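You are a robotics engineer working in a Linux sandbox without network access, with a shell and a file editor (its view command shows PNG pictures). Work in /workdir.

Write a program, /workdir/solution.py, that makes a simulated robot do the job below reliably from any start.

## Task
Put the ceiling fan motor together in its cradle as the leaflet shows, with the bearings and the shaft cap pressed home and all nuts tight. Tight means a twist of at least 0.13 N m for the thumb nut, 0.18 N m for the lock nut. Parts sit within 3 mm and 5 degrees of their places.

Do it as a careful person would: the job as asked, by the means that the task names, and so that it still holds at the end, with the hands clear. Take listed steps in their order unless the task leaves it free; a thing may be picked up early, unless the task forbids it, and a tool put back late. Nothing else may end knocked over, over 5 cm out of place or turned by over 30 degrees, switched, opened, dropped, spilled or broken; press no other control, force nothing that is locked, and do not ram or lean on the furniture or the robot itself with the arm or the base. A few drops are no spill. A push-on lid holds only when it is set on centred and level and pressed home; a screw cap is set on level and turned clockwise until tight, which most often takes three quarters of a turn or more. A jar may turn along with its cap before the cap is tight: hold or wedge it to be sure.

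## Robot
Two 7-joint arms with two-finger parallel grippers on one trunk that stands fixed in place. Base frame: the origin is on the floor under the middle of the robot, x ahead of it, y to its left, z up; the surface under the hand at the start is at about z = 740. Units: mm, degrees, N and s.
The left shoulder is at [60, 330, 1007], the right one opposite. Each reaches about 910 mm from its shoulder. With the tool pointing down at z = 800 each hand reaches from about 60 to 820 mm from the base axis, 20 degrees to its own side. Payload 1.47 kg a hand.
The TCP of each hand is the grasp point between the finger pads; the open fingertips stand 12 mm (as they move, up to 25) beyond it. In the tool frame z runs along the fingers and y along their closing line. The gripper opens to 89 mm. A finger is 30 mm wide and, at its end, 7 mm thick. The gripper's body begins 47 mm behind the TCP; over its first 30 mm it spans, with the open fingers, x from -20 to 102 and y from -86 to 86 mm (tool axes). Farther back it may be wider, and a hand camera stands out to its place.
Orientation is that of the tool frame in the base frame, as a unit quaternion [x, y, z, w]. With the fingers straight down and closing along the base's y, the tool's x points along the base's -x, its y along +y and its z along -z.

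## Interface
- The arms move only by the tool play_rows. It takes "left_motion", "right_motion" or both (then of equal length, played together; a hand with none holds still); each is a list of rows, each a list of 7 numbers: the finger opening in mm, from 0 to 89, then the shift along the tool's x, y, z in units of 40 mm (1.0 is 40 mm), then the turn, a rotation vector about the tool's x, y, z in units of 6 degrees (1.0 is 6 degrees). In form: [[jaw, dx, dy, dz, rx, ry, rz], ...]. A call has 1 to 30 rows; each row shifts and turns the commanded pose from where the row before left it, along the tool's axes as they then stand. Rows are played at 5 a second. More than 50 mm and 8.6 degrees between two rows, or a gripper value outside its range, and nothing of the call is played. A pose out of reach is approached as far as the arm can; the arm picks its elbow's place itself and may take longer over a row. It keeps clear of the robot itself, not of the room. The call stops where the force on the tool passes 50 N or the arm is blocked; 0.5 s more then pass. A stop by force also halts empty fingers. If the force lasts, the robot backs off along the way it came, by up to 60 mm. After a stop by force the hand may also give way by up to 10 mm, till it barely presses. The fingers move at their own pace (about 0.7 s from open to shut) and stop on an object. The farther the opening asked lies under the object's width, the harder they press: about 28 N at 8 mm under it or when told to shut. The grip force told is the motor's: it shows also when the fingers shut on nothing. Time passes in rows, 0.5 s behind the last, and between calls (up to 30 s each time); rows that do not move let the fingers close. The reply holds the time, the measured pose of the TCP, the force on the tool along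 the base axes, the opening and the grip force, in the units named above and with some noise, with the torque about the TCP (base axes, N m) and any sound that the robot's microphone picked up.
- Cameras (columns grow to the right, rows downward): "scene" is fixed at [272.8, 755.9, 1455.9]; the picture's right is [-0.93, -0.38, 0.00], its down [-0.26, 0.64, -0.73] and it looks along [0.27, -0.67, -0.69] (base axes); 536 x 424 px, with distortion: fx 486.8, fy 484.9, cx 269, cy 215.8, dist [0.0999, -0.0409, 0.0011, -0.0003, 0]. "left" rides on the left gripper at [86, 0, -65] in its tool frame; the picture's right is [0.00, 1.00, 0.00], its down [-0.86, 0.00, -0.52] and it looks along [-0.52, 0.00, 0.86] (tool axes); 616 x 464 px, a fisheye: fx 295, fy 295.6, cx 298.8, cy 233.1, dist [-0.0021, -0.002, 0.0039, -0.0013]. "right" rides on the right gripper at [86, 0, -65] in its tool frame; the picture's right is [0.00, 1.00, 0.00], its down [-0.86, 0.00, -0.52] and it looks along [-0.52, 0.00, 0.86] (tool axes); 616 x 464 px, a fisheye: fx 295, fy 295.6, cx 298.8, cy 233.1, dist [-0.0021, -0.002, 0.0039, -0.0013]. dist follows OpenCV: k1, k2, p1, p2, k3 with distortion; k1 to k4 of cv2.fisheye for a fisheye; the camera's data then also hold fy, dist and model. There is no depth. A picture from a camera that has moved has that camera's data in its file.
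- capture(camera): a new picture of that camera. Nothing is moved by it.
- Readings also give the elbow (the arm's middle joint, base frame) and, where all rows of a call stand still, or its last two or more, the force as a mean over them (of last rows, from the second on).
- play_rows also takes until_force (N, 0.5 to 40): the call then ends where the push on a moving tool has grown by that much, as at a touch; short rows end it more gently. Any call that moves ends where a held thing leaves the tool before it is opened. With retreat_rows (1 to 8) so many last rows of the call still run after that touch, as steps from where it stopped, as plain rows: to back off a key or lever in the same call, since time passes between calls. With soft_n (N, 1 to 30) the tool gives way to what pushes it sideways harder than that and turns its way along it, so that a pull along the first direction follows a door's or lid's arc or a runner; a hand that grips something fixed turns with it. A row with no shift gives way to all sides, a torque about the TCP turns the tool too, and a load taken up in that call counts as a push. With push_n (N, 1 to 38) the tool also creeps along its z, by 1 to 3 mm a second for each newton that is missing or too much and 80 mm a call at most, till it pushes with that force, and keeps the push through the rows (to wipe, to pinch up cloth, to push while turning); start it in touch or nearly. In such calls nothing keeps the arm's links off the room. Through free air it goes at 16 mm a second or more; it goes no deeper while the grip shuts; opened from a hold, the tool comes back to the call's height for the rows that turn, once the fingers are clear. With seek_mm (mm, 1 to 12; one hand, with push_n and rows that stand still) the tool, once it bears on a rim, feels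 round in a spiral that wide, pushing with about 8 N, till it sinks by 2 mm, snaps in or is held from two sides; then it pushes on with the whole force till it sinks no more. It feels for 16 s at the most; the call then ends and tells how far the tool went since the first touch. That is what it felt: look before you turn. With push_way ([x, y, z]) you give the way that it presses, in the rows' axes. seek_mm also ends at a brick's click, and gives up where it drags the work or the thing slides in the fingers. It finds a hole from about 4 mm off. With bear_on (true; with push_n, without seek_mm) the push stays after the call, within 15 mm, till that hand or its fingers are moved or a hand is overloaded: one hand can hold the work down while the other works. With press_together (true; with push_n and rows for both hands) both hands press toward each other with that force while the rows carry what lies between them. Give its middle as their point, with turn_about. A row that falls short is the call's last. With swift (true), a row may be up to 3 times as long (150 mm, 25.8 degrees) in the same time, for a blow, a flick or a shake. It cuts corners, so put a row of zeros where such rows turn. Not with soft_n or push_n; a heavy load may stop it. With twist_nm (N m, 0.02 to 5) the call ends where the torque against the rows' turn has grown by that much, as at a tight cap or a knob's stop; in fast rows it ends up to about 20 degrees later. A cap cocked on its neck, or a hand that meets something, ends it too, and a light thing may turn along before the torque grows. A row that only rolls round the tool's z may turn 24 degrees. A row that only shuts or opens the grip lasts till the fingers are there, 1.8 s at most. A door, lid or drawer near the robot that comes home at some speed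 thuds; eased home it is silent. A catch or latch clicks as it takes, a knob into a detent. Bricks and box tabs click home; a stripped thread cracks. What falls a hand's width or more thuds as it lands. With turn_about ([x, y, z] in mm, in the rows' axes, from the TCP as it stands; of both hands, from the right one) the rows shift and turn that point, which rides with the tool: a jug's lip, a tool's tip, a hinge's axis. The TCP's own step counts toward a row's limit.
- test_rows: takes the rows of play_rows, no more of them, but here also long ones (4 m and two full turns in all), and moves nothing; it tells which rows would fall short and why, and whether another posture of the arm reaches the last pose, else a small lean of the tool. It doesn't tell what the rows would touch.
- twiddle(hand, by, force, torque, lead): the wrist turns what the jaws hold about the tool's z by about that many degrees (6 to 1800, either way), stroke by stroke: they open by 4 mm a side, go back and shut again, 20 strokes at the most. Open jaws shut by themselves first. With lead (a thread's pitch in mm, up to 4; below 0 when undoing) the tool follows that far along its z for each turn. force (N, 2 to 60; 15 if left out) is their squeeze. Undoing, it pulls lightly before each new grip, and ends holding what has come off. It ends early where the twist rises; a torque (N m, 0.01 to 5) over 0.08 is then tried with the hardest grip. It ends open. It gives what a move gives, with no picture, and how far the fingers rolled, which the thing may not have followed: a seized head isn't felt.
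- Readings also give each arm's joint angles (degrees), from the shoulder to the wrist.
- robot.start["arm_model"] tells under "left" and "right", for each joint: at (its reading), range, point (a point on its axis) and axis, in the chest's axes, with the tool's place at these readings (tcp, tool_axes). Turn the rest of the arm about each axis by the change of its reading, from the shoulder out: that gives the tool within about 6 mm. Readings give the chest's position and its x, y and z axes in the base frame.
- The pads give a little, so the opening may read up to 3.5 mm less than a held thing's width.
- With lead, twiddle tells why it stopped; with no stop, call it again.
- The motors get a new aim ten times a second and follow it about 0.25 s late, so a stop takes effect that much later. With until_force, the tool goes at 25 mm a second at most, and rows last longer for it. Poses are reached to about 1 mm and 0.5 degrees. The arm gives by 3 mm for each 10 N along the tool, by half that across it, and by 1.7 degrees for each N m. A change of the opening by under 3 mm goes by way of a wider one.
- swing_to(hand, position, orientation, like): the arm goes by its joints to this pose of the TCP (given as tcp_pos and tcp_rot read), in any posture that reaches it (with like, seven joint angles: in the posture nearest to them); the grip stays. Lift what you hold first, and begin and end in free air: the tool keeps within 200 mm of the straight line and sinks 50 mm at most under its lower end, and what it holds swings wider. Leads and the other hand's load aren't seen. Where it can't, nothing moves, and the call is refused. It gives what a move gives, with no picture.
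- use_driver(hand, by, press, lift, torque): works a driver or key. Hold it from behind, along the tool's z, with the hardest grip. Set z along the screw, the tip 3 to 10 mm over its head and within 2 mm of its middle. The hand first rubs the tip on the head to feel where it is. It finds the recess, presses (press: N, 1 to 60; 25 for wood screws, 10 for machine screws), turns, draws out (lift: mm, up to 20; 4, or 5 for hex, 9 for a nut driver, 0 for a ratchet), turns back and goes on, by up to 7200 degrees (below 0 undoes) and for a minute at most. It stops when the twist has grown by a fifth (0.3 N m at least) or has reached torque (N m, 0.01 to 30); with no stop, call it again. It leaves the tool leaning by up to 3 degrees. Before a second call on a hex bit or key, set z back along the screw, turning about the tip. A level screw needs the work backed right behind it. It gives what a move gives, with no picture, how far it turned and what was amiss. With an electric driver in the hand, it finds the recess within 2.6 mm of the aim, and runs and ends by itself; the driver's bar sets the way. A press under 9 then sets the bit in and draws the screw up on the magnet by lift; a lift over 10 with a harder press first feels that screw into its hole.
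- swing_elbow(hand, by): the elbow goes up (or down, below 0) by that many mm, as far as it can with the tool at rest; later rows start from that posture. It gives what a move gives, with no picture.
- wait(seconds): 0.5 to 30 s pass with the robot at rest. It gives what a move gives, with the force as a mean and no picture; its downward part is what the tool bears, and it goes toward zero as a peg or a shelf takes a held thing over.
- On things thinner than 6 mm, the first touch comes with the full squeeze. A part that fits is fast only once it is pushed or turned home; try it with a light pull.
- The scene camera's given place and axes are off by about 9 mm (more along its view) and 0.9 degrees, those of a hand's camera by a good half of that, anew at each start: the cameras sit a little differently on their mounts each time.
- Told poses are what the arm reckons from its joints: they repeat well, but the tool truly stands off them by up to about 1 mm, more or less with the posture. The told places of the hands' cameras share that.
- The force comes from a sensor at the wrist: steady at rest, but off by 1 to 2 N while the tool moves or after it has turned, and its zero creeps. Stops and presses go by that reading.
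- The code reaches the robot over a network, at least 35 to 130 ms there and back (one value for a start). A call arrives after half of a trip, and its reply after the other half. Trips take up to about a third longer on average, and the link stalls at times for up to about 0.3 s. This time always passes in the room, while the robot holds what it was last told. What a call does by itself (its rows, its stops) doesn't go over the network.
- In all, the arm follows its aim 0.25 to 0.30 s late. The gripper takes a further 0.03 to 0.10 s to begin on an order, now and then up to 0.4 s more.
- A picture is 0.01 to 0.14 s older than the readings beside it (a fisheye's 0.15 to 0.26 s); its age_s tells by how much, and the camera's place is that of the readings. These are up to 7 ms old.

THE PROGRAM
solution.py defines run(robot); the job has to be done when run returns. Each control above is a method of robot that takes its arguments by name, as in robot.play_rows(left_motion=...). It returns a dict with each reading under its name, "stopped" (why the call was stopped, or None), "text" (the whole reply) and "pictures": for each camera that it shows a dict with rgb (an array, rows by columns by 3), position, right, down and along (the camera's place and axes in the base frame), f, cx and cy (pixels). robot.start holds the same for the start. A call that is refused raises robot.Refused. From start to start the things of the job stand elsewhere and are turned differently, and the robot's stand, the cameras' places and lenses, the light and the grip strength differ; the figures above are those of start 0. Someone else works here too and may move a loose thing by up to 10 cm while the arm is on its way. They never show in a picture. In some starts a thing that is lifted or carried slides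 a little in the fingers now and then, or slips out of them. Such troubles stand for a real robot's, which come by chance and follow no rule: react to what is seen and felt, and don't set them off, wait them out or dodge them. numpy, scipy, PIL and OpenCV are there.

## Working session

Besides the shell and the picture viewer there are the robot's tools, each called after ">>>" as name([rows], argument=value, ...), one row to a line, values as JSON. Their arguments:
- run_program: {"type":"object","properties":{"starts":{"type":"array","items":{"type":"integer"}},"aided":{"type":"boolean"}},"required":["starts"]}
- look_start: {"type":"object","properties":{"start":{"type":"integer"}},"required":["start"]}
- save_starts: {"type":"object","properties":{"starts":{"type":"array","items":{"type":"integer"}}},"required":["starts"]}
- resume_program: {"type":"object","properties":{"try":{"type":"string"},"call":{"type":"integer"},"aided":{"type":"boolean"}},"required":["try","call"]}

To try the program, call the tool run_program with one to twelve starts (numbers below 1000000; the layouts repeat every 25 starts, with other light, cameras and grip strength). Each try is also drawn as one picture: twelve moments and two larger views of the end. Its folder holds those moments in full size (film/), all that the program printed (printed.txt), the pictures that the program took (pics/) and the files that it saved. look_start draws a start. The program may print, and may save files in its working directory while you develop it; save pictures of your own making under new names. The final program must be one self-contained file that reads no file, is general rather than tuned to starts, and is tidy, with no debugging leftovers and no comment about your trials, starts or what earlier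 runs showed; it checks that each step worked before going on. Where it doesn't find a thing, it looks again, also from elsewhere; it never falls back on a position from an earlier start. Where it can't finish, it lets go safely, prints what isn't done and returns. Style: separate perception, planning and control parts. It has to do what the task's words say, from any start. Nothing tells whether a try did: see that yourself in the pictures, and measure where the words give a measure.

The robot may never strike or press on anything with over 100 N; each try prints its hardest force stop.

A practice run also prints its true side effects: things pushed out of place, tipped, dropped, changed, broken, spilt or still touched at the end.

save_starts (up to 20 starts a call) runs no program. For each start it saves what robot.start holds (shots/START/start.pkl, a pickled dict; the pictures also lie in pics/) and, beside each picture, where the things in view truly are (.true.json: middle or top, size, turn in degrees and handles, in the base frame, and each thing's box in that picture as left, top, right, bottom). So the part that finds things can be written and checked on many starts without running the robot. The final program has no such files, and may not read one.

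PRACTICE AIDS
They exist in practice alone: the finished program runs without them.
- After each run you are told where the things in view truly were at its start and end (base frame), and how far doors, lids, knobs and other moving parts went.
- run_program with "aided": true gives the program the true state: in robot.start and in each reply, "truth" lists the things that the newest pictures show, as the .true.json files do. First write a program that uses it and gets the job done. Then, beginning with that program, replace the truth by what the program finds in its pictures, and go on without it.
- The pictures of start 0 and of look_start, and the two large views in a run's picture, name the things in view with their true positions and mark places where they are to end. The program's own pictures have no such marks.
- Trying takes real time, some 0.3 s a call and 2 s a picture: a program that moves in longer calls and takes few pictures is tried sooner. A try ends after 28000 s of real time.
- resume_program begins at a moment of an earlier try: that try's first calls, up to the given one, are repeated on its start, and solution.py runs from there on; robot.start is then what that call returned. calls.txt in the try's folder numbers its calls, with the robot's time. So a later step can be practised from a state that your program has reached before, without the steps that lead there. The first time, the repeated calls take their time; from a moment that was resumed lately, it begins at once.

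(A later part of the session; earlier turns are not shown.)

```bash
cd /workdir && cat src/50_cell.py src/60_task.py
```

```text
# ======================================================================================
# Control: both arms at the table
# ======================================================================================

SURVEYS = (
    [(420, 370, 180), (690, 370, 180), (690, 120, 180), (420, 120, 180)],
    [(400, 250, 120), (560, 460, 130), (660, 250, 230), (580, 40, 220)],
)


def other_side(side):
    return "right" if side == "left" else "left"


def high_pose(side, x, y, yaw):
    """A pose well above everything, with the camera looking straight down. y and yaw are those of the left hand."""
    return frame((x, SIDES[side] * y, 1030), pointing_down(SIDES[side] * yaw, 31))


def home_pose(side):
    """Beside the work. The upper arm stands upright here, so that the posture can change with the hand at rest."""
    return frame((535, SIDES[side] * 480, 1010), pointing_down(180))


@dataclass
class Load:
    """A part in a hand: its pose in the tool frame, how that last looked, and where it was taken from."""
    part: Part
    grip: np.ndarray
    last_look: np.ndarray
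    source: np.ndarray


class Cell:
    """Knows what stands where, and takes the hands about among it."""

    def __init__(self, robot):
        start = robot.start
        chest = frame(start["chest position"], np.array(start["chest axes"]).T)
        self.kinematics = {side: Kinematics(start["arm_model"][side], chest) for side in SIDES}
        self.arms = {side: Arm(robot, side) for side in SIDES}
        self.loose, self.built, self.relief = [], [], Relief([], [])
        self.loads, self.cameras, self.parked = dict.fromkeys(SIDES), {}, set()

    @property
    def planner(self):
        return Planner(self.kinematics, Room(self.relief, self.loose + self.built))

    def bodies(self, *without):
        return [part.body for part in self.built if part not in without]

    def assembled(self, kind):
        return next(part for part in self.built if part.kind is kind)

    def burden(self, arm):
        load = self.loads[arm.side]
        return burden(arm.jaw) if load is None else burden(arm.opening, load.part, load.grip)

    def look(self, arm):
        self.cameras[arm.side] = arm.look()
        return self.cameras[arm.side]

    def swing_home(self, arm):
        """Brings an arm that is well above everything into its usual posture beside the work."""
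        home = home_pose(arm.side)
        arm.swing(home, self.kinematics[arm.side].solve(home)[0])
        self.parked.add(arm.side)

    def park(self, arm):
        if arm.side not in self.parked:
            self.travel(arm, home_pose(arm.side))
            self.swing_home(arm)

    def engage(self, side):
        """The arm of that side, once the other one is out of its way and its own elbow is in order."""
        arm = self.arms[side]
        self.park(self.arms[other_side(side)])
        if abs(arm.joints[2]) > 65:
            self.park(arm)
        return arm

    def rise(self, arm):
        """Goes straight up until the hand is clear of what is near."""
        arm.move(self.kinematics[arm.side].eased(self.planner.clear_of_all(arm.pose, self.burden(arm))), 15)

    def travel(self, arm, goal):
        """Goes up, across and down to a pose. A load is carried low, an empty hand high."""
        floors = (TABLE + 20,) if self.loads[arm.side] else (TABLE + 150, TABLE + 90, TABLE + 50)
        routes = (self.planner.route(arm.side, arm.pose, goal, self.burden(arm), floor) for floor in floors)
        route = next(filter(None, routes), None)
        if route is None:
            raise Setback(f"the {arm.side} hand has no clear way")
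        self.parked.discard(arm.side)
        for poses in (route[:1], route[1:], [goal]):
            if len(poses) > 1 or gap(arm.pose, poses[0])[0] > 3:
                arm.follow(poses)

    def tour(self, side, poses):
        """Views from poses that are well above everything."""
        arm, views = self.engage(side), []
        self.park(arm)
        arm.jaw, home = 89, home_pose(side)
        self.parked.discard(side)
        for pose in poses:
            arm.move(pose)
            views.append(self.look(arm))
        homeward = unit((place_of(home) - place_of(arm.pose)) * (1, 1, 0)) + self.kinematics[side].inward(arm.pose)
        arm.follow([shifted(arm.pose, max(home[2, 3] - arm.pose[2, 3], 0) * (Z + homeward / 2)), home])
        self.swing_home(arm)
        return views

    def overview(self, survey):
        return {side: self.tour(side, [high_pose(side, *stop) for stop in survey]) for side in SIDES}

    def circle(self, side, centre):
        """Views of a point from several sides."""
        camera, kinematics, poses = self.cameras[side], self.kinematics[side], []
        for turn, lean in ((0, 31), (-90, 20), (0, 0), (90, 20)):
            tool = frame(rotation=pointing_down(kinematics.easy_yaw(centre) + turn, lean))
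            aimed = tool @ inverse(camera.hand.pose) @ camera.told
            hit = place_of(aimed) + aimed[:3, 2] * (centre[2] - (TABLE + 200) - aimed[2, 3]) / aimed[2, 2]
            inward = kinematics.inward(frame(centre))
            choices = (shifted(tool, centre - hit + distance * inward) for distance in range(0, 150, 20))
            poses += [pose for pose in choices if kinematics.strain(raised(pose, 30)) < np.inf][:1]
        return self.tour(side, poses)

    def get_acquainted(self):
        """Finds the cradle, corrects the cameras' mounts on it, and finds the parts."""
        for arm in self.arms.values():
            self.swing_home(arm)
        for survey in SURVEYS:
            views = self.overview(survey)
            bases = [base for side in SIDES for base in find_parts(views[side], [BASE], least=0.18)]
            if bases:
                break
        else:
            raise Setback("the bottom cover is not to be seen")
        base = max(bases, key=lambda part: part.merit)
        for side in SIDES:
            circle = self.circle(side, base.place + 29 * Z)
            base.pose = calibrate(circle, [base.body], 30)[0].pose
            views[side] += circle
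        everything = views["left"] + views["right"]
        marks = find_parts(everything, [RED, RING, BLUE, COVER, CARRIER, CANOPY], [base])
        for side in SIDES:
            base.pose = calibrate(views[side], [part.body for part in [base, *marks]], 9)[0].pose
        self.built = [base]
        self.take_stock(everything)

    def take_stock(self, views):
        wanted = [seat.kind for seat in SEATS[len(self.built) - 1:]]
        self.loose = find_parts(views, wanted, self.built)
        self.relief = Relief(views, self.loose + self.built)

    def search(self, kind):
        """Looks the table over anew, from further places if the kind of part doesn't turn up."""
        views = []
        for survey in SURVEYS:
            views += sum(self.overview(survey).values(), [])
            self.take_stock(views)
            if any(part.kind is kind for part in self.loose):
                break

    def sight(self, arm, hover, targets, others):
        """Two views of bodies in the assembly, from either side of a hovering pose, at which the hand ends."""
        load, camera = self.loads[arm.side], self.cameras[arm.side]

        def held(tool):
            return [Body(load.part.kind.shape, tool @ load.grip)] if load else []

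        def worth(tool):
            view = camera.seen_from(tool).masked(held(tool))
            hiding = [[body for body in others if body.shape is not target.shape] for target in targets]
            return np.prod([len(view.edges(*pair)[0]) + 1 for pair in zip(targets, hiding)])

        views, back = [], []
        for lookout in self.planner.lookouts(arm.side, hover, self.burden(arm), worth):
            above = raised(hover, lookout[2, 3] - hover[2, 3])
            arm.follow([*back, above, lookout])
            views.append(self.look(arm).masked(held(arm.pose)))
            back = [above]
        arm.follow([*back, hover])
        return views

    def pick(self, arm, part, hand):
        """Takes a part with the tool at the pose hand in its frame."""
        kind, others = part.kind, self.bodies()
        arm.open(kind.hold.width + APPROACH_PLAY)
        self.travel(arm, raised(part.pose @ hand, LOOK_RISE))
        views = [self.look(arm)]
        seen = recognise(part, views, others)
        if seen.merit < 0.22:
            raise Missing(f"the {kind.name} is not where it was")
        part.pose = seen.pose
        arm.move(raised(part.pose @ hand, 25), 15)
        arm.settle(raised(part.pose @ hand, 25))
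        if arm.touch(raised(part.pose @ hand, 3), 5, 4):
            raise Missing(f"the hand met something at the {kind.name}")
        views.append(self.look(arm))
        if merit(part.body, views[1:], others) < 0.12 and recognise(part, views[1:], others, 3).merit < 0.2:
            raise Missing(f"the {kind.name} is not between the fingers")
        part.pose = sharpen(part, views, others)
        arm.settle(part.pose @ hand)
        arm.grasp(kind.hold.width)
        view = self.look(arm)
        part.pose = fit(sweep(part.body, [view], grid(2.7, 0.3), others)[0], [view], ON_TABLE, others).pose
        grip = inverse(arm.pose) @ part.pose
        self.loose.remove(part)
        self.loads[arm.side] = Load(part, grip, grip_seen(kind, grip, view)[0], part.pose)
        arm.move(raised(arm.pose, 20), 7)

    def regard_load(self, arm):
        """Takes note of how the load has moved in the fingers since it was last seen."""
        load = self.loads[arm.side]
        now, match = grip_seen(load.part.kind, load.last_look, self.look(arm).masked(self.bodies()))
        if match < 0.22:
            raise Setback("it has shifted in the fingers")
        load.grip, load.last_look = now @ inverse(load.last_look) @ load.grip, now

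    def release(self, arm):
        """Lets go of the load and rises clear of it. Returns the part, at the pose where it was let go."""
        load = self.loads[arm.side]
        arm.ease_off()
        load.part.pose = arm.pose @ load.grip
        self.loads[arm.side] = None
        arm.open(load.part.kind.hold.width + RELEASE_PLAY)
        return load.part

    def put_back(self, arm):
        """Sets the load down where it was taken from, or else right below."""
        load = self.loads[arm.side]
        tool = load.source @ inverse(load.grip)
        try:
            self.travel(arm, raised(tool, 22))
            arm.settle(raised(tool, 14), place_of(load.grip))
        except Missing:
            raise
        except Setback:
            tool = raised(arm.pose, tool[2, 3] - arm.pose[2, 3])
        arm.touch(raised(tool, -12))
        part = self.release(arm)
        part.pose = upright(*part.place[:2], load.source[2, 3], yaw_of(part.pose))
        self.loose.append(part)

    def relocate(self, part):
        """Moves a part to an open place."""
        for spot in self.planner.open_places(part):
            for way in self.planner.transfers(part, spot, TABLE, LEANS)[:1]:
                arm = self.engage(way.side)
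                self.pick(arm, part, way.hand)
                self.loads[arm.side].source = spot @ upright(0, 0, 0, way.turn)
                return self.put_back(arm)
        raise Missing(f"no hand can take the {part.kind.name}")

    def withdraw(self):
        """After a setback: frees the hands and takes them out of the way."""
        for arm in self.arms.values():
            if arm.held_width and self.loads[arm.side]:
                with suppress(Missing):
                    self.put_back(arm)
            self.loads[arm.side] = None
            if arm.jaw == 0:
                arm.open(arm.opening + RELEASE_PLAY)
        for arm in self.arms.values():
            try:
                self.park(arm)
            except Setback:
                self.swing_home(arm)


# ======================================================================================
# The task
# ======================================================================================

ATTEMPTS = 5


@dataclass
class Descent:
    """The way into a seat: the tool's pose over it, the part's poses from there on, and the level it has to get under."""
    seat: Seat
    hover: np.ndarray
    poses: list
    stop: float


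class Assembly:
    """The steps of the leaflet."""

    def __init__(self, cell):
        self.cell = cell

    def step(self, seat):
        """Puts the next part in its seat and makes it fast."""
        part = self.persist(self.install, seat)
        if seat.kind in PRESSES:
            self.persist(self.press_home, seat, part)
        elif seat.kind is THUMB:
            self.persist(self.tighten_thumb_nut, seat, part)
        elif seat.kind is LOCK:
            self.persist(self.tighten_lock_nut, seat, part)

    def persist(self, action, seat, *more):
        for attempt in range(ATTEMPTS):
            try:
                return action(seat, *more, attempt)
            except Setback as setback:
                print(f"{seat.kind.name}: {setback}")
                if attempt == ATTEMPTS - 1 or isinstance(setback, Lost):
                    raise
                self.cell.withdraw()
                if isinstance(setback, Missing) and not more:
                    self.cell.search(seat.kind)

    def goal(self, seat, height):
        return seat_pose(seat, self.cell.assembled(seat.on).pose, height)

    def choices(self, seat):
        """The (transfer, part) that would fill a seat, the best first."""
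        cell, goal = self.cell, self.goal(seat, seat.rest)
        found = [(way, part) for part in cell.loose if part.kind is seat.kind
                 for way in cell.planner.transfers(part, goal, TABLE + seat.stop, seat.kind.hold.leans)]
        return sorted(found, key=lambda choice: choice[0].cost)

    def install(self, seat, attempt):
        cell = self.cell
        parts = [part for part in cell.loose if part.kind is seat.kind]
        if not parts:
            raise (Lost if attempt > 1 else Missing)("no such part is to be seen")
        if not (choices := self.choices(seat)):
            cell.relocate(parts[0])
            if not (choices := self.choices(seat)):
                raise Setback("no hand can take it to its seat")
        way, part = choices[min(2 * attempt, len(choices) - 1)]
        arm = cell.engage(way.side)
        arm.open(seat.kind.hold.width + APPROACH_PLAY)
        descent = self.sound_out(arm, seat, part, way)
        cell.pick(arm, part, way.hand)
        arm.sounds.clear()
        fresh_looks = (self.sound_out(arm, seat, part, way) for _ in range(2))
        if not any(self.insert(arm, way_in) for way_in in chain([descent], fresh_looks)):
            raise Setback("it does not go into its seat")
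        cell.release(arm)
        part.pose = self.goal(seat, seat.rest) @ upright(0, 0, 0, way.turn)
        cell.built.append(part)
        try:
            self.confirm(arm, part)
        except Setback:
            cell.built.remove(part)
            cell.loose.append(part)
            raise
        return part

    def sound_out(self, arm, seat, part, way):
        """Looks at a seat from where the hand holds the part over it, and lays out the way down."""
        cell, spin = self.cell, upright(0, 0, 0, way.turn)
        reference = cell.assembled(BASE if seat.on is STATOR else seat.on)
        points = burden(arm.opening, part, inverse(way.hand))
        hover = cell.planner.clear_of_all(self.goal(seat, seat.entry) @ spin @ way.hand, points)
        cell.travel(arm, hover)
        targets = [reference.body] + ([shaft_tip(cell.assembled(STATOR))] if seat.over_shaft else [])
        views = cell.sight(arm, hover, targets, cell.bodies())
        seen = sharpen(reference, views, cell.bodies(reference))
        level = seen[2, 3] - reference.pose[2, 3]
        reference.pose, reference.witness, mouth = raised(seen, -level), arm.side, None
        if seat.over_shaft:
            stator = cell.assembled(STATOR)
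            foot = place_of(seen) + (stator.place[2] - reference.place[2]) * Z
            stator.pose = raised(stator_seen(stator, foot, views, cell.bodies(stator)), -level)
            mouth = place_of(shaft_tip(stator).pose)
        goal = raised(self.goal(seat, seat.rest), level) @ spin
        return Descent(seat, hover, way_down(seat, goal, place_of(goal) if mouth is None else mouth), TABLE + seat.stop + level)

    def insert(self, arm, descent):
        """Carries the load to its seat and lowers it into it; tells whether it got there."""
        self.cell.travel(arm, descent.hover)
        self.cell.regard_load(arm)
        return self.lower(arm, descent.seat, descent.poses, descent.stop)

    def lower(self, arm, seat, poses, stop):
        """Lowers the load through its poses, feeling for the way where it meets something."""
        grip, offset, seeks = self.cell.loads[arm.side].grip, np.zeros(3), 0
        hand = inverse(grip)

        def foot():
            return place_of(arm.pose @ grip)

        arm.move(raised(poses[0], max(0, foot()[2] - poses[0][2, 3])) @ hand)
        arm.touch(poses[0] @ hand, stride=5)
        arm.settle(poses[0] @ hand, place_of(grip))
        for pose in poses[1:]:
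            while foot()[2] > pose[2, 3] + 1 and arm.touch(shifted(pose, offset) @ hand) and foot()[2] > stop:
                stuck, seeks = foot(), seeks + 1
                arm.press(5)
                if foot()[2] > stuck[2] - 2 and seat.kind is COVER and stuck[2] < stop + 17:
                    self.swivel_onto_studs(arm, foot)
                    hand = inverse(pose) @ shifted(arm.pose, place_of(pose) - foot())
                if foot()[2] > stuck[2] - 2:
                    arm.press(7, seek_mm=3)
                arm.ease_off()
                if foot()[2] > max(stuck[2] - 1.5, stop) or seeks > 3:
                    return False
                offset += (foot() - stuck) * (1, 1, 0)
        arm.press(10 if seat.kind in PRESSES else 5)
        return foot()[2] < stop

    def swivel_onto_studs(self, arm, foot):
        """Turns the cover a little to and fro, with a light push, until its holes take the studs."""
        start = foot()
        for angle in (0.7, -0.7, -0.7, -0.7, 0.7, 0.7, 0.7, 0.7):
            poses = [turned(arm.pose, Z * angle * share, start) for share in np.linspace(0, 1, 5)]
            arm.press(5, [rows_along(pair, arm.jaw, 8)[0] for pair in zip(poses, poses[1:])] + arm.still(2))
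            if foot()[2] < start[2] - 2:
                break

    def confirm(self, arm, part):
        """Rises from a part that has been let go, and checks by sight that it lies in its place."""
        cell = self.cell
        cell.rise(arm)
        others = cell.bodies(part)
        seen = inspect(part, cell.sight(arm, arm.pose, [part.body], others), others)
        if seen.merit < 0.15:
            raise Missing("it is not to be seen in its seat")
        part.pose, part.witness = upright(*seen.place[:2], part.place[2], yaw_of(seen.pose)), arm.side

    def reach_in(self, arm, part, tool, opening):
        """Brings a hand down to a pose at a part of the assembly, by its own sight. Returns that pose as corrected."""
        offset = place_of(tool) - part.place
        eased = self.cell.kinematics[arm.side].eased
        arm.open(opening)
        self.cell.travel(arm, eased(raised(tool, 30)))
        if part.witness != arm.side:
            self.confirm(arm, part)
            tool = frame(part.place + offset, tool[:3, :3])
        arm.settle(eased(raised(tool, 25)))
        if arm.touch(tool, 5, 4):
            raise Setback("the hand met something on its way down")
        arm.settle(tool)
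        return tool

    def press_home(self, seat, part, attempt):
        """Presses a part with the fingertips, unless it was heard to snap home while held."""
        cell, hold = self.cell, PRESSES[seat.kind]
        busy = next((arm for arm in cell.arms.values() if arm.side not in cell.parked), None)
        if busy and busy.sounds[-1:] == ["snap"] and seat.kind is not RED:
            return
        stances = cell.planner.stances(part.pose, hold, [part])
        if not stances:
            raise Setback("no hand can press on it")
        _, side, tool = min(stances, key=lambda stance: stance[0] + sum(gap(cell.arms[stance[1]].pose, stance[2])) / 100)
        arm = cell.engage(side)
        tool = raised(self.reach_in(arm, part, raised(tool, 9), hold.width), -9)
        arm.touch(raised(tool, -3))
        arm.press(18 + 4 * attempt)
        proud = arm.pose[2, 3] - tool[2, 3]
        arm.ease_off()
        cell.rise(arm)
        if abs(proud) > 2 and arm.sounds[-1:] != ["snap"]:
            raise Setback("it does not go home")

    def nut_stance(self, seat, nut):
        """The hand's pose for turning a nut, at any yaw."""
        height = TABLE + seat.home + THREADS[seat.kind].tips + fingertip(seat.kind.hold.width)
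        return frame((*nut.place[:2], height), pointing_down(0))

    def aim(self, arm, kind, pose):
        """Rolls the open hand about a nut, to a pose."""
        roll = self.cell.kinematics[arm.side].roll
        arm.jaw = kind.hold.width + 8
        arm.roll(roll(arm.pose) - roll(pose), arm.pose[2, 3] - pose[2, 3])
        arm.settle(pose, tolerance=0.8)
        if np.linalg.norm(arm.force) > 12:
            raise Setback("the hand is caught on something")

    def stroke(self, arm, seat, nut, first, angle):
        """Turns a nut by one stroke, which ends where it gets hard. Returns the angle turned."""
        thread, roll = THREADS[seat.kind], self.cell.kinematics[arm.side].roll
        self.aim(arm, seat.kind, first)
        arm.jaw = 0
        arm.roll(angle, thread.pitch * angle / 360, twist_nm=0.7 * thread.torque)
        if abs(arm.opening - seat.kind.hold.width) > 2.5:
            raise Setback("the nut is not between the fingers")
        turn = roll(first) - roll(arm.pose)
        nut.pose = raised(nut.pose, -np.clip(thread.pitch * turn / 360, 0, nut.place[2] - TABLE - seat.home))
        return turn

    def wrench(self, arm, kind, first, angle, patience):
        """Turns a nut with the hardest grip; tells whether it resisted with its torque twice in a row."""
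        resisted = 0
        while resisted < 2 and patience > 0:
            self.aim(arm, kind, first)
            if arm.twiddle(angle, THREADS[kind].torque, THREADS[kind].pitch):
                resisted += 1
            else:
                resisted, patience = 0, patience - 1
        return resisted == 2

    def tighten_thumb_nut(self, seat, nut, attempt):
        cell, stance = self.cell, self.nut_stance(seat, nut)
        outward = bearing(nut.place - cell.assembled(BASE).place)
        strokes = {side: cell.planner.stroke(side, stance, outward) for side in SIDES}
        side = min(SIDES, key=lambda side: strokes[side][2] + 0.3 * (side in cell.parked))
        first, angle, _ = strokes[side]
        if not angle:
            raise Setback("no hand can turn it")
        arm = cell.engage(side)
        first = self.reach_in(arm, nut, first, THUMB.hold.width + 10)
        left = 360 * (nut.place[2] - TABLE - seat.home + 1) / THREADS[THUMB].pitch
        while left > 0:
            left -= max(self.stroke(arm, seat, nut, first, angle), 30)
            if (arm.stopped or left <= 0) and self.wrench(arm, THUMB, first, 50, 1):
                nut.pose = raised(nut.pose, TABLE + seat.home - nut.place[2])
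                return self.confirm(arm, nut)
        raise Setback("it does not get tight")

    def carrier_yaw(self, arm):
        """Looks at the carrier from over the lock nut, and comes back down."""
        cell, carrier, low = self.cell, self.cell.assembled(CARRIER), arm.pose
        arm.open(LOCK.hold.width + 8)
        arm.move(raised(low, 45), 15)
        seen = recognise(carrier, [cell.look(arm)], cell.bodies(carrier), 2)
        carrier.pose = upright(*carrier.place, yaw_of(seen.pose))
        arm.touch(low, 5, 5)
        return yaw_of(seen.pose)

    def turn_carrier(self, arm, seat, nut, first, angle, wanted, period, tolerance):
        """Spins the stator by the lock nut until the carrier has a yaw. With a short period only clockwise."""
        for _ in range(12):
            off = wrap(self.carrier_yaw(arm) - wanted, period)
            if abs(off) < tolerance:
                return
            off = off % period if period < 360 else off
            start = first if off > 0 else turned(first, -Z * min(angle, 5 - off), place_of(first))
            self.stroke(arm, seat, nut, start, np.clip(off + 0.4 * np.sign(off), -angle, angle))
        raise Setback("the carrier does not turn into place")

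    def tighten_lock_nut(self, seat, nut, attempt):
        """Runs the nut down, then tightens it while the other hand keeps the carrier and the stator from turning."""
        cell, stance, carrier = self.cell, self.nut_stance(seat, nut), self.cell.assembled(CARRIER)
        brakes = cell.planner.brakes(carrier)
        if not brakes:
            raise Setback("no hand can hold the carrier")
        _, side, facing, rim = brakes[min(attempt, len(brakes) - 1)]
        arm, brake = cell.engage(other_side(side)), cell.arms[side]
        first, angle, _ = cell.planner.stroke(arm.side, stance)
        first = self.reach_in(arm, nut, first, LOCK.hold.width + 10)
        left = 360 * (nut.place[2] - TABLE - seat.home) / THREADS[LOCK].pitch + 100
        while left > 0:
            left -= max(self.stroke(arm, seat, nut, first, angle), 30)
        self.turn_carrier(arm, seat, nut, first, angle, facing + 90, 180, 10)
        beside = frame(place_of(first), pointing_down(facing + 20))
        self.aim(arm, LOCK, beside)
        brake.open(0)
        outside = shifted(rim, 110 * heading(facing) + 60 * Z)
        cell.travel(brake, outside)
        try:
            brake.move(raised(rim, 15), 15)
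            brake.settle(raised(rim, 15), tolerance=0.8)
            brake.touch(raised(rim, -5))
            brake.press(14, bear_on=True)
            tight = self.wrench(arm, LOCK, beside, 40, 8)
        finally:
            brake.follow([raised(rim, 20), outside], 15)
            cell.park(brake)
        if not tight:
            raise Setback("it does not get tight")
        self.turn_carrier(arm, seat, nut, first, angle, CARRIER_YAW, 360, 1.3)
        self.confirm(arm, nut)


def run(robot):
    cell, todo = Cell(robot), list(SEATS)
    try:
        cell.get_acquainted()
        while todo:
            Assembly(cell).step(todo[0])
            todo.pop(0)
    except Setback as setback:
        print(f"Stopped, as {setback}. Not done: {', '.join(seat.kind.name for seat in todo)}.")
    try:
        cell.withdraw()
    except Setback as setback:
        print(f"The hands could not be taken away, as {setback}.")
```

```bash
cd /workdir && cat tools/build.py tools/harness.py tools/x_drop.py tools/off.py tools/ed.py tools/seg.sh tools/mont.py; cat /tmp/drops.py /tmp/a6.py; nproc
```

```text
"""build.py [final] [stop=N] [resume=RUN:STEP]"""
import sys,glob,zlib,base64,pickle
o=dict(a.split('=') for a in sys.argv[1:] if '=' in a)
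s=''.join(open(f).read() for f in sorted(glob.glob('/workdir/src/[0-9]*.py')))
if 'exp' in o: s+=open(o['exp']).read()
if 'final' not in sys.argv:
    R=''
    if 'resume' in o:
        run,step=o['resume'].split(':'); b=open(glob.glob(f'/workdir/runs/{run}*/state{step}.pkl')[0],'rb').read(); R=base64.b64encode(zlib.compress(b)).decode(); print('resume at call',pickle.loads(b)['n'])
    s+='\n_STOP=%d\n_RESUME=%r\n'%(int(o.get('stop',99)),R)+open('/workdir/tools/harness.py').read()
compile(s,'solution.py','exec'); open('/workdir/solution.py','w').write(s); print(len(s.split('\n')),'lines')


# ---------------- development harness ----------------
import pickle as _pk, sys as _sys, time as _tm, traceback as _tb, base64 as _b64, zlib as _zl, resource as _rs, io as _io
np.set_printoptions(suppress=True, linewidth=250, precision=1)
_log = open('log.txt', 'w', buffering=1)
_S = dict(n=0, t=0, truth=[], looks=[], ind=0)
_KINDS = {k.name: k for k in (BASE, RED, RING, STATOR, BLUE, COVER, THUMB, CARRIER, LOCK, TERMINAL, CAPACITOR, CANOPY, CAP)}
_TN = {'stator': 'wound fan stator', 'carrier': 'capacitor carrier', 'capacitor': 'round capacitor'}
def _L(*a): print('%4d %6.1f' % (_S['n'], _S['t']), *a, file=_log)
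def _P(p): return '(%.1f %.1f %.1f y%.1f t%.1f)' % (*p[:3, 3], yaw_of(p), tilt_of(p))
def _T(kind, near):
    c = [t for t in _S['truth'] if t['name'] == _TN.get(kind.name, kind.name)]
    if not c: return ''
    t = min(c, key=lambda t: span(t['centre'], near)); p = np.array(t['centre'], float); y = t['yaw']
    if kind in (BASE, COVER): y += 90; p = p - 9.5 * heading(y)
    if kind is CARRIER: y += 180
    return 'TRUE(%.1f %.1f %.0f..%.0f y%.0f t%.0f)' % (p[0], p[1], *t['foot_top_z'], wrap(y), t['tilt'])
class _Spy:
    def __init__(s, r): s.r = r; s.start = r.start; s.Refused = r.Refused
    def __getattr__(s, name):
        def f(**k):
            _S['n'] += 1
            r = getattr(s.r, name)(**k); _S['t'] = r.get('time', _S['t'])
            if name == 'capture': _S['truth'] = r.get('truth', [])
            return r
        return f
_call = Arm.call
def _lcall(s, control, **k):
    try: _call(s, control, **k)
    finally:
        rows = k.get(s.side + '_motion'); o = {a: (round(b, 2) if isinstance(b, float) else b) for a, b in k.items() if a not in (s.side + '_motion', 'push_way', 'hand', 'position', 'orientation', 'like')}
        tx = ' / '.join(l for l in s.text.split('\n') if not l.startswith(('time', 'left_', 'right_', 'chest', 'truth')) and 'joints allow' not in l)
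        if control != 'wait' or tx:
            _L('  .', s.side[0], _sys._getframe(2).f_code.co_name if rows else control, len(rows) if rows else '', o or '', '%.1f %.1f %.1f y%.1f l%.0f' % (*s.pose[:3, 3], hand_yaw(s.pose), 180 - tilt_of(s.pose)), 'o%.1f' % s.opening, 'F', s.force, 'J%d,%d,%d' % tuple(s.joints[:3]) if _sys._getframe(2).f_code.co_name == 'follow' else '', tx.split('; the commanded')[0][:230])
Arm.call = _lcall
_look = Arm.look
def _llook(s):
    v = _look(s); v.n = _S['n']
    _S['looks'].append(dict(n=_S['n'], side=s.side, pose=s.pose, opening=s.opening, mount=s.mount, truth=_S['truth']))
    _pk.dump(_S['looks'], open('looks.pkl', 'wb')); return v
Arm.look = _llook
def _wrapf(name, show):
    f = globals()[name]
    def g(*a, **k):
        r = f(*a, **k); _L(name, show(r, *a)); return r
    globals()[name] = g
def _N(views): return [getattr(v, 'n', 0) for v in views]
_wrapf('recognise', lambda r, p, v, *a: '%s %s was %s now %s m%.2f %s' % (p.kind.name, _N(v), _P(p.pose), _P(r.pose), r.merit, _T(p.kind, r.place)))
_wrapf('sharpen', lambda r, p, v, o: '%s %s was %s now %s s%.2f %s' % (p.kind.name, _N(v), _P(p.pose), _P(r), support(Body(p.kind.shape, r), v, o), _T(p.kind, r[:3, 3])))
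_wrapf('grip_seen', lambda r, k, g, v: '%s %s was %s now %s s%.2f %s' % (k.name, _N([v]), _P(v.hand.pose @ g), _P(v.hand.pose @ r[0]), r[1], _T(k, v.hand.pose[:3, 3])))
_wrapf('stator_seen', lambda r, p, f, v, o: '%s tip %s s%.2f %s' % (_P(r), transform(r, (0, 0, 150)), support(shaft_tip(Part(STATOR, r)), v, o), _T(STATOR, f)))
_wrapf('inspect', lambda r, p, v, o: '%s %s want %s seen %s m%.2f %s' % (p.kind.name, _N(v), _P(p.pose), _P(r.pose), r.merit, _T(p.kind, r.place)))
_wrapf('find_parts', lambda r, *a: '; '.join('%s %.0f,%.0f m%.2f' % (p.kind.name, *p.place[:2], p.merit) for p in r))
def _wrapm(cls, name, show):
    f = getattr(cls, name)
    def g(*a, **k):
        _L('#', name, show(*a)); return f(*a, **k)
    setattr(cls, name, g)
_wrapm(Cell, 'pick', lambda c, arm, p, h: '%s %s lean %.0f' % (p.kind.name, arm.side, 180 - tilt_of(h)))
_wrapm(Assembly, 'lower', lambda s, arm, seat, poses, stop: '%s .. %s stop %.1f, tool-foot %.1f' % (_P(poses[0]), _P(poses[-1]), stop, arm.pose[2, 3] - (arm.pose @ s.cell.loads[arm.side].grip)[2, 3]))
for _n in ('press_home', 'tighten_thumb_nut', 'tighten_lock_nut', 'turn_carrier'): _wrapm(Assembly, _n, lambda *a: '')
for _n in ('withdraw', 'search', 'put_back', 'relocate'): _wrapm(Cell, _n, lambda *a: '')
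def _state(c):
    pp = lambda L: [(p.kind.name, p.pose, p.merit) for p in L]
    return dict(loose=pp(c.loose), built=pp(c.built), relief=c.relief.heights.astype(np.float32), mounts={s: a.mount for s, a in c.arms.items()}, parked=c.parked, start={k: v for k, v in c.arms['left'].robot.start.items() if k in ('arm_model', 'chest position', 'chest axes')}, n=_S['n'], jaws={s: a.jaw for s, a in c.arms.items()})
_step = Assembly.step
def _lstep(s, seat):
    i = SEATS.index(seat); _L('=== STEP', i, seat.kind.name, 'cpu %.0f mem %d' % (_tm.process_time(), _rs.getrusage(0).ru_maxrss / 1024), _tm.ctime()[11:19])
    if i >= _STOP: raise Setback('dev stop')
    _pk.dump(_state(s.cell), open('state%d.pkl' % i, 'wb')); _step(s, seat)
Assembly.step = _lstep
def print(*a, file=None, _p=print):
    _p(*a, file=file)
    if file is None: _L('!!!', *a)
_run = run
def run(robot):
    spy = _Spy(robot)
    try:
        if not _RESUME: return _run(spy)
        st = _pk.loads(_zl.decompress(_b64.b64decode(_RESUME))); spy.start = {**robot.start, **st['start']}; _S['n'] = st['n']
        def acq(c):
            c.loose, c.built = ([Part(_KINDS[k], p, m) for k, p, m in st[L]] for L in ('loose', 'built')); c.relief.heights = st['relief']; c.parked = st['parked']
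            for s, a in c.arms.items(): a.mount[:] = st['mounts'][s]; a.jaw = st['jaws'][s]; c.look(a)
        Cell.get_acquainted = acq
        step = Assembly.step
        Assembly.step = lambda s, seat: step(s, seat) if SEATS.index(seat) >= len(st['built']) - 1 else None
        _run(spy)
    except Exception:
        _tb.print_exc(file=_log); print('CRASH', _tb.format_exc()[-400:])
    finally:
        _L('=== END cpu %.0f' % _tm.process_time(), _tm.ctime()[11:19])


def run(robot):
    cell = Cell(robot); cell.get_acquainted(); base = cell.assembled(BASE)
    rng = np.random.default_rng(int(abs(cell.loose[0].place[0]) * 100))
    big = list(rng.permutation([RED, BLUE, CANOPY, CARRIER, COVER, RING]))[:2] + [STATOR]
    for kind in [THUMB, CAPACITOR, TERMINAL, CAP, LOCK, THUMB] + big:
        try:
            seat = [s for s in SEATS if s.kind is kind][0]
            goal = seat_pose(seat, base.pose, seat.rest)
            found = sorted([(w, p) for p in cell.loose if p.kind is kind for w in cell.planner.transfers(p, goal, TABLE + seat.stop, kind.hold.leans)], key=lambda c: c[0].cost)
            if not found: continue
            way, part = found[0]; arm = cell.engage(way.side); cell.pick(arm, part, way.hand)
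            hover = cell.planner.clear_of_all(seat_pose(seat, base.pose, seat.entry) @ upright(0, 0, 0, way.turn) @ way.hand, cell.burden(arm))
            route = cell.planner.route(arm.side, arm.pose, hover, cell.burden(arm), TABLE + 20)
            rows = rows_along([arm.pose, *route], 0, 20); cut = int(len(rows) * rng.uniform(0, 0.85))
            rows = rows[:cut] + [[kind.hold.width + 7, *r[1:]] for r in rows[cut:cut + 3]]
            arm.held_width = None; foot = arm.pose; load = cell.loads[arm.side]; cell.loads[arm.side] = None
            arm.jaw = kind.hold.width + 7; arm.play(rows + arm.still(3)); at = place_of(arm.pose @ load.grip)
            cell.park(arm); views = cell.tour(arm.side, [high_pose(arm.side, *SURVEYS[0][2])])
            c = [t for t in _S['truth'] if t['name'] == _TN.get(kind.name, kind.name) and all(span(t['centre'], p.place) > 8 for p in cell.loose)]
            c.sort(key=lambda t: span(t['centre'], at))
            _L('DROP', kind.name, 'at', at, c[:1])
            centre = np.array(c[0]['centre'], float) if c else at * (1, 1, 0) + TABLE * Z
            if centre[2] > 700: cell.circle(arm.side, centre + rng.normal(0, 5, 3))
            _L('CIRCLED', kind.name)
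        except Setback as s:
            print(kind.name, s); cell.withdraw()
    _L('SURVEY'); cell.overview(SURVEYS[0]); cell.overview(SURVEYS[1])
    _pk.dump(_state(cell), open('state0.pkl', 'wb'))
"""offline helpers: loads the src files into this namespace"""
import glob,json,os,sys,time,pickle
sys.path.insert(0,'/workdir/tools')
for f in sorted(glob.glob('/workdir/src/[0-9]*.py')): exec(compile(open(f).read(),f,'exec'))
from mont import mont,lab
import lay
np.set_printoptions(suppress=True,linewidth=200,precision=2)
CAM=frame((86,0,-65),np.array([[0,1,0],[-.8563,0,-.5165],[-.5165,0,.8563]]).T)
def pic(f):
    p=json.load(open(f+'.json')); p['rgb']=cv2.imread(f+'.png')[...,::-1]; return p
def view(f,mount=None,opening=89):
    p=pic(f); told=frame(p['position'],np.array([p['right'],p['down'],p['along']]).T)
    v=View(p,np.eye(4) if mount is None else mount,Body(hand_shape(opening),told@inverse(CAM))); v.f=f; return v
def files(run,side='*'):
    return [f[:-4] for f in sorted(glob.glob(f'/workdir/runs/{run}/pics/*_{side}.png')) if 'scene' not in f and '/000_' not in f]
def overlay(v,bodies,others=(),size=400,gamma=0.75,pad=0.6,col=(0,255,0)):
    P=np.vstack([v.project(v.edges(b,[o for o in [*others,*bodies] if o is not b])[0]) for b in bodies]); im=cv2.imread(v.f+'.png')
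    if len(P)==0: return cv2.resize(im,(size,size))
    m=(P.min(0)+P.max(0))/2; h=(P.max(0)-P.min(0)).max()*pad+6; s=size/2/h
    T=np.array([[s,0,size/2-s*m[0]],[0,s,size/2-s*m[1]]]); im=cv2.warpAffine(im,T,(size,size),flags=cv2.INTER_CUBIC)
    im=np.clip(255*(im/255.)**gamma,0,255).astype(np.uint8)
    for q in P: cv2.circle(im,tuple(np.int32((T@np.r_[q,1])*16)),14,col,-1,cv2.LINE_AA,4)
    return im
SH={'rotor ring':RING_SHAPE,'wound fan stator':STATOR_SHAPE,'top cover':COVER_SHAPE,'capacitor carrier':CARRIER_SHAPE,'round capacitor':CAPACITOR_SHAPE,'terminal block':TERMINAL_SHAPE,'canopy':CANOPY_SHAPE,'thumb nut':THUMB_SHAPE,'red bearing':RED_SHAPE,'blue bearing':BLUE_SHAPE,'lock nut':LOCK_SHAPE,'shaft cap':CAP_SHAPE,'bottom cover':BASE_SHAPE}
def true_body(t):
    c=np.array(t['centre']); y=t['yaw']; n=t['name']
    if n in('bottom cover','top cover'): y=y+90; c=c-9.5*heading(y)
    if n=='capacitor carrier': y=y+180
    return Body(SH[n],upright(c[0],c[1],t['foot_top_z'][0],y))
def truth(n):
    T={(t['name'],tuple(t['centre'])):t for t in lay.truth(n%25)}
    for f in glob.glob('/workdir/runs/023_start*/truth.json'):
        if int(f.split('start')[1].split('/')[0])%25==n%25: T.update({(t['name'],tuple(t['centre'])):t for t in json.load(open(f))})
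    return [t for t in T.values() if t['name'] in SH]
KN={'rotor ring':RING,'wound fan stator':STATOR,'top cover':COVER,'capacitor carrier':CARRIER,'round capacitor':CAPACITOR,'terminal block':TERMINAL,'canopy':CANOPY,'thumb nut':THUMB,'red bearing':RED,'blue bearing':BLUE,'lock nut':LOCK,'shaft cap':CAP,'bottom cover':BASE}
import lib0
CHEST=frame((0,0,1007))
KIN={s:Kinematics(lib0.MODEL[s],CHEST) for s in('left','right')}
@lru_cache(None)
def looks(run):
    d=[x for x in glob.glob(f'/workdir/runs/{run}*') if '_' not in run or x.endswith(run)][0]; L=pickle.load(open(d+'/looks.pkl','rb'))
    fs=sorted([f[:-4] for f in glob.glob(d+'/pics/*.png') if '/000_' not in f and 'scene' not in f],key=lambda f:int(f.split('/')[-1].split('_')[0]))
    for l,f in zip(L,fs[-len(L):] if len(fs)>len(L) else fs): l['f']=f
    return d,{l['n']:l for l in L}
def lview(run,n,mount=None):
    d,L=looks(run); l=L[n]; f=l['f']
    v=View(pic(f),l['mount'] if mount is None else mount,Body(hand_shape(l['opening']),l['pose'])); v.f=f; v.truth=l['truth']; v.n=n; return v
def tb(v,kind,near=None):
    c=[t for t in v.truth if KN.get(t['name']) is kind]
    if near is not None: c.sort(key=lambda t:span(t['centre'],near))
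    return true_body(c[0]) if c else None
def P(p): return '(%.1f %.1f %.1f y%.1f t%.1f)' % (*p[:3, 3], yaw_of(p), tilt_of(p))
"""edit helper: R(file_prefix, old, new)"""
import glob
def R(pre,a,b):
    f=glob.glob(f'/workdir/src/{pre}*.py')[0] if pre[0].isdigit() else '/workdir/'+pre
    s=open(f).read(); assert s.count(a)==1,(pre,s.count(a),a[:80]); open(f,'w').write(s.replace(a,b))
def D(pre,start,end,new):
    """replace from start up to (not including) end"""
    f=glob.glob(f'/workdir/src/{pre}*.py')[0] if pre[0].isdigit() else '/workdir/'+pre
    s=open(f).read(); assert s.count(start)==1,(pre,s.count(start),start); i=s.index(start); j=s.index(end,i+1) if end else len(s)
    open(f,'w').write(s[:i]+new+s[j:])
#!/bin/bash
# seg.sh RUN from to [grep -v pattern]
awk -v a=$2 -v b=$3 '$1>=a && $1<=b' /workdir/runs/$1/log.txt | grep -v "${4:-XXXX}" | sed 's/stopped in row/@/; s/(left hand): //; s/(right hand): //; s/the torque grew by the amount asked/TORQUE/; s/the force on the tool changed by as much as was asked/FORCE/; s/the twist at the wrist rose to the torque asked/TIGHT/; s/until_force/uf/; s/ tool went since the first touch//; s/it sank and bears again, or is held from two sides/SANK/; s/  */ /g' | cut -c1-200
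import cv2,numpy as np,sys
def mont(ims,cols,out='/workdir/view/a.png',size=None):
    if size: ims=[cv2.resize(i,size,interpolation=cv2.INTER_CUBIC) for i in ims]
    h=max(i.shape[0] for i in ims); w=max(i.shape[1] for i in ims)
    ims=[cv2.copyMakeBorder(i,0,h-i.shape[0],0,w-i.shape[1],cv2.BORDER_CONSTANT) for i in ims]
    while len(ims)%cols: ims.append(np.zeros_like(ims[0]))
    cv2.imwrite(out,np.vstack([np.hstack(ims[r:r+cols]) for r in range(0,len(ims),cols)]))
def lab(im,t):
    im=np.ascontiguousarray(im); cv2.putText(im,str(t),(4,16),0,0.55,(0,255,255),1); return im
if __name__=='__main__':
    import glob
    fs=sorted(glob.glob(sys.argv[1]))
    if len(sys.argv)>3: fs=eval('fs['+sys.argv[3]+']')
    mont([lab(cv2.imread(f),f.split('/')[-1]) for f in fs],int(sys.argv[2]))
exec(open('/workdir/tools/off.py').read())
import ast
K={k.name:k for k in KN.values()}
DR=[]
for run in sorted(glob.glob('/workdir/runs/028_*')):
    run=run.split('/')[-1]; cur=None
    for l in open(f'/workdir/runs/{run}/log.txt'):
        if m:=re.match(r'\s*(\d+)\s+\S+ DROP (.*?) at \[(.*?)\] (.*)',l):
            t=ast.literal_eval(m.group(4)); cur=dict(run=run,kind=K[m.group(2)],at=np.array(m.group(3).split(),float),t=t[0] if t else None,n0=int(m.group(1)))
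        if m:=re.match(r'\s*(\d+)\s+\S+ CIRCLED',l):
            cur['ns']=[n for n in looks(run)[1] if cur['n0']<n<=int(m.group(1))]; DR.append(cur)
exec(open('/tmp/drops.py').read())
from multiprocessing import Pool
cv2.setNumThreads(1)
def one(i):
    x=DR[i]; t=x['t']; k=x['kind']; vs=[lview(x['run'],n) for n in x['ns']]; c=np.array(t['centre'],float); t0=time.process_time()
    base=tb(vs[0],BASE) or Body(BASE_SHAPE,pickle.load(open(f"/workdir/runs/{x['run']}/state0.pkl",'rb'))['built'][0][1])
    w=90 if k is STATOR else 30
    sp=spots_like(k,vs,((c[0]-w-k.radius-30,c[0]+w+k.radius+30),(c[1]-w-k.radius-30,c[1]+w+k.radius+30)),[])
    sp=sorted([s for s in sp if span(s[1],c)<w],key=lambda s:-s[0])
    if not sp: return '%d %s t%d NO SPOT'%(i,k.name[:8],t['tilt']),None
    p=lying_at(k,sp[0][1],vs,[base]); cc=transform(p.pose,k.height/2*Z)
    s='%d %s t%d: spot %.2f %s/%d -> t%.0f m%.2f err %s %.0fs'%(i,k.name[:8],t['tilt'],sp[0][0],np.round(sp[0][1]-p.centre).astype(int),len(sp),tilt_of(p.pose),p.merit,np.round(cc-c).astype(int),time.process_time()-t0)
    bad=abs(tilt_of(p.pose)-t['tilt'])>8 or np.linalg.norm(cc-c)>4
    return s+(' <<<' if bad else ''),lab(overlay(vs[1],[p.body],size=190,pad=.75),'%d t%d/%d'%(i,t['tilt'],tilt_of(p.pose)))
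sel=[i for i,x in enumerate(DR) if x['t'] and x['ns'] and (x['t']['tilt']>2 or x['t']['foot_top_z'][0]>742 or i in(8,9,3,4)) and i not in (7,33,50,24)]
if len(sys.argv)>1: sel=[i for i in sel if DR[i]['kind'].name[:4] in sys.argv[1:] or str(i) in sys.argv[1:]]
with Pool(2) as pool: res=pool.map(one,sel,1)
for s,_ in sorted(res,key=lambda r:r[0].split()[1]): print(s)
mont([im for _,im in res if im is not None],8)
2
```

```bash
cd /workdir && python3 tools/build.py && rm -rf /tmp/src_029 && cp -r src /tmp/src_029
```

```text
2095 lines
```

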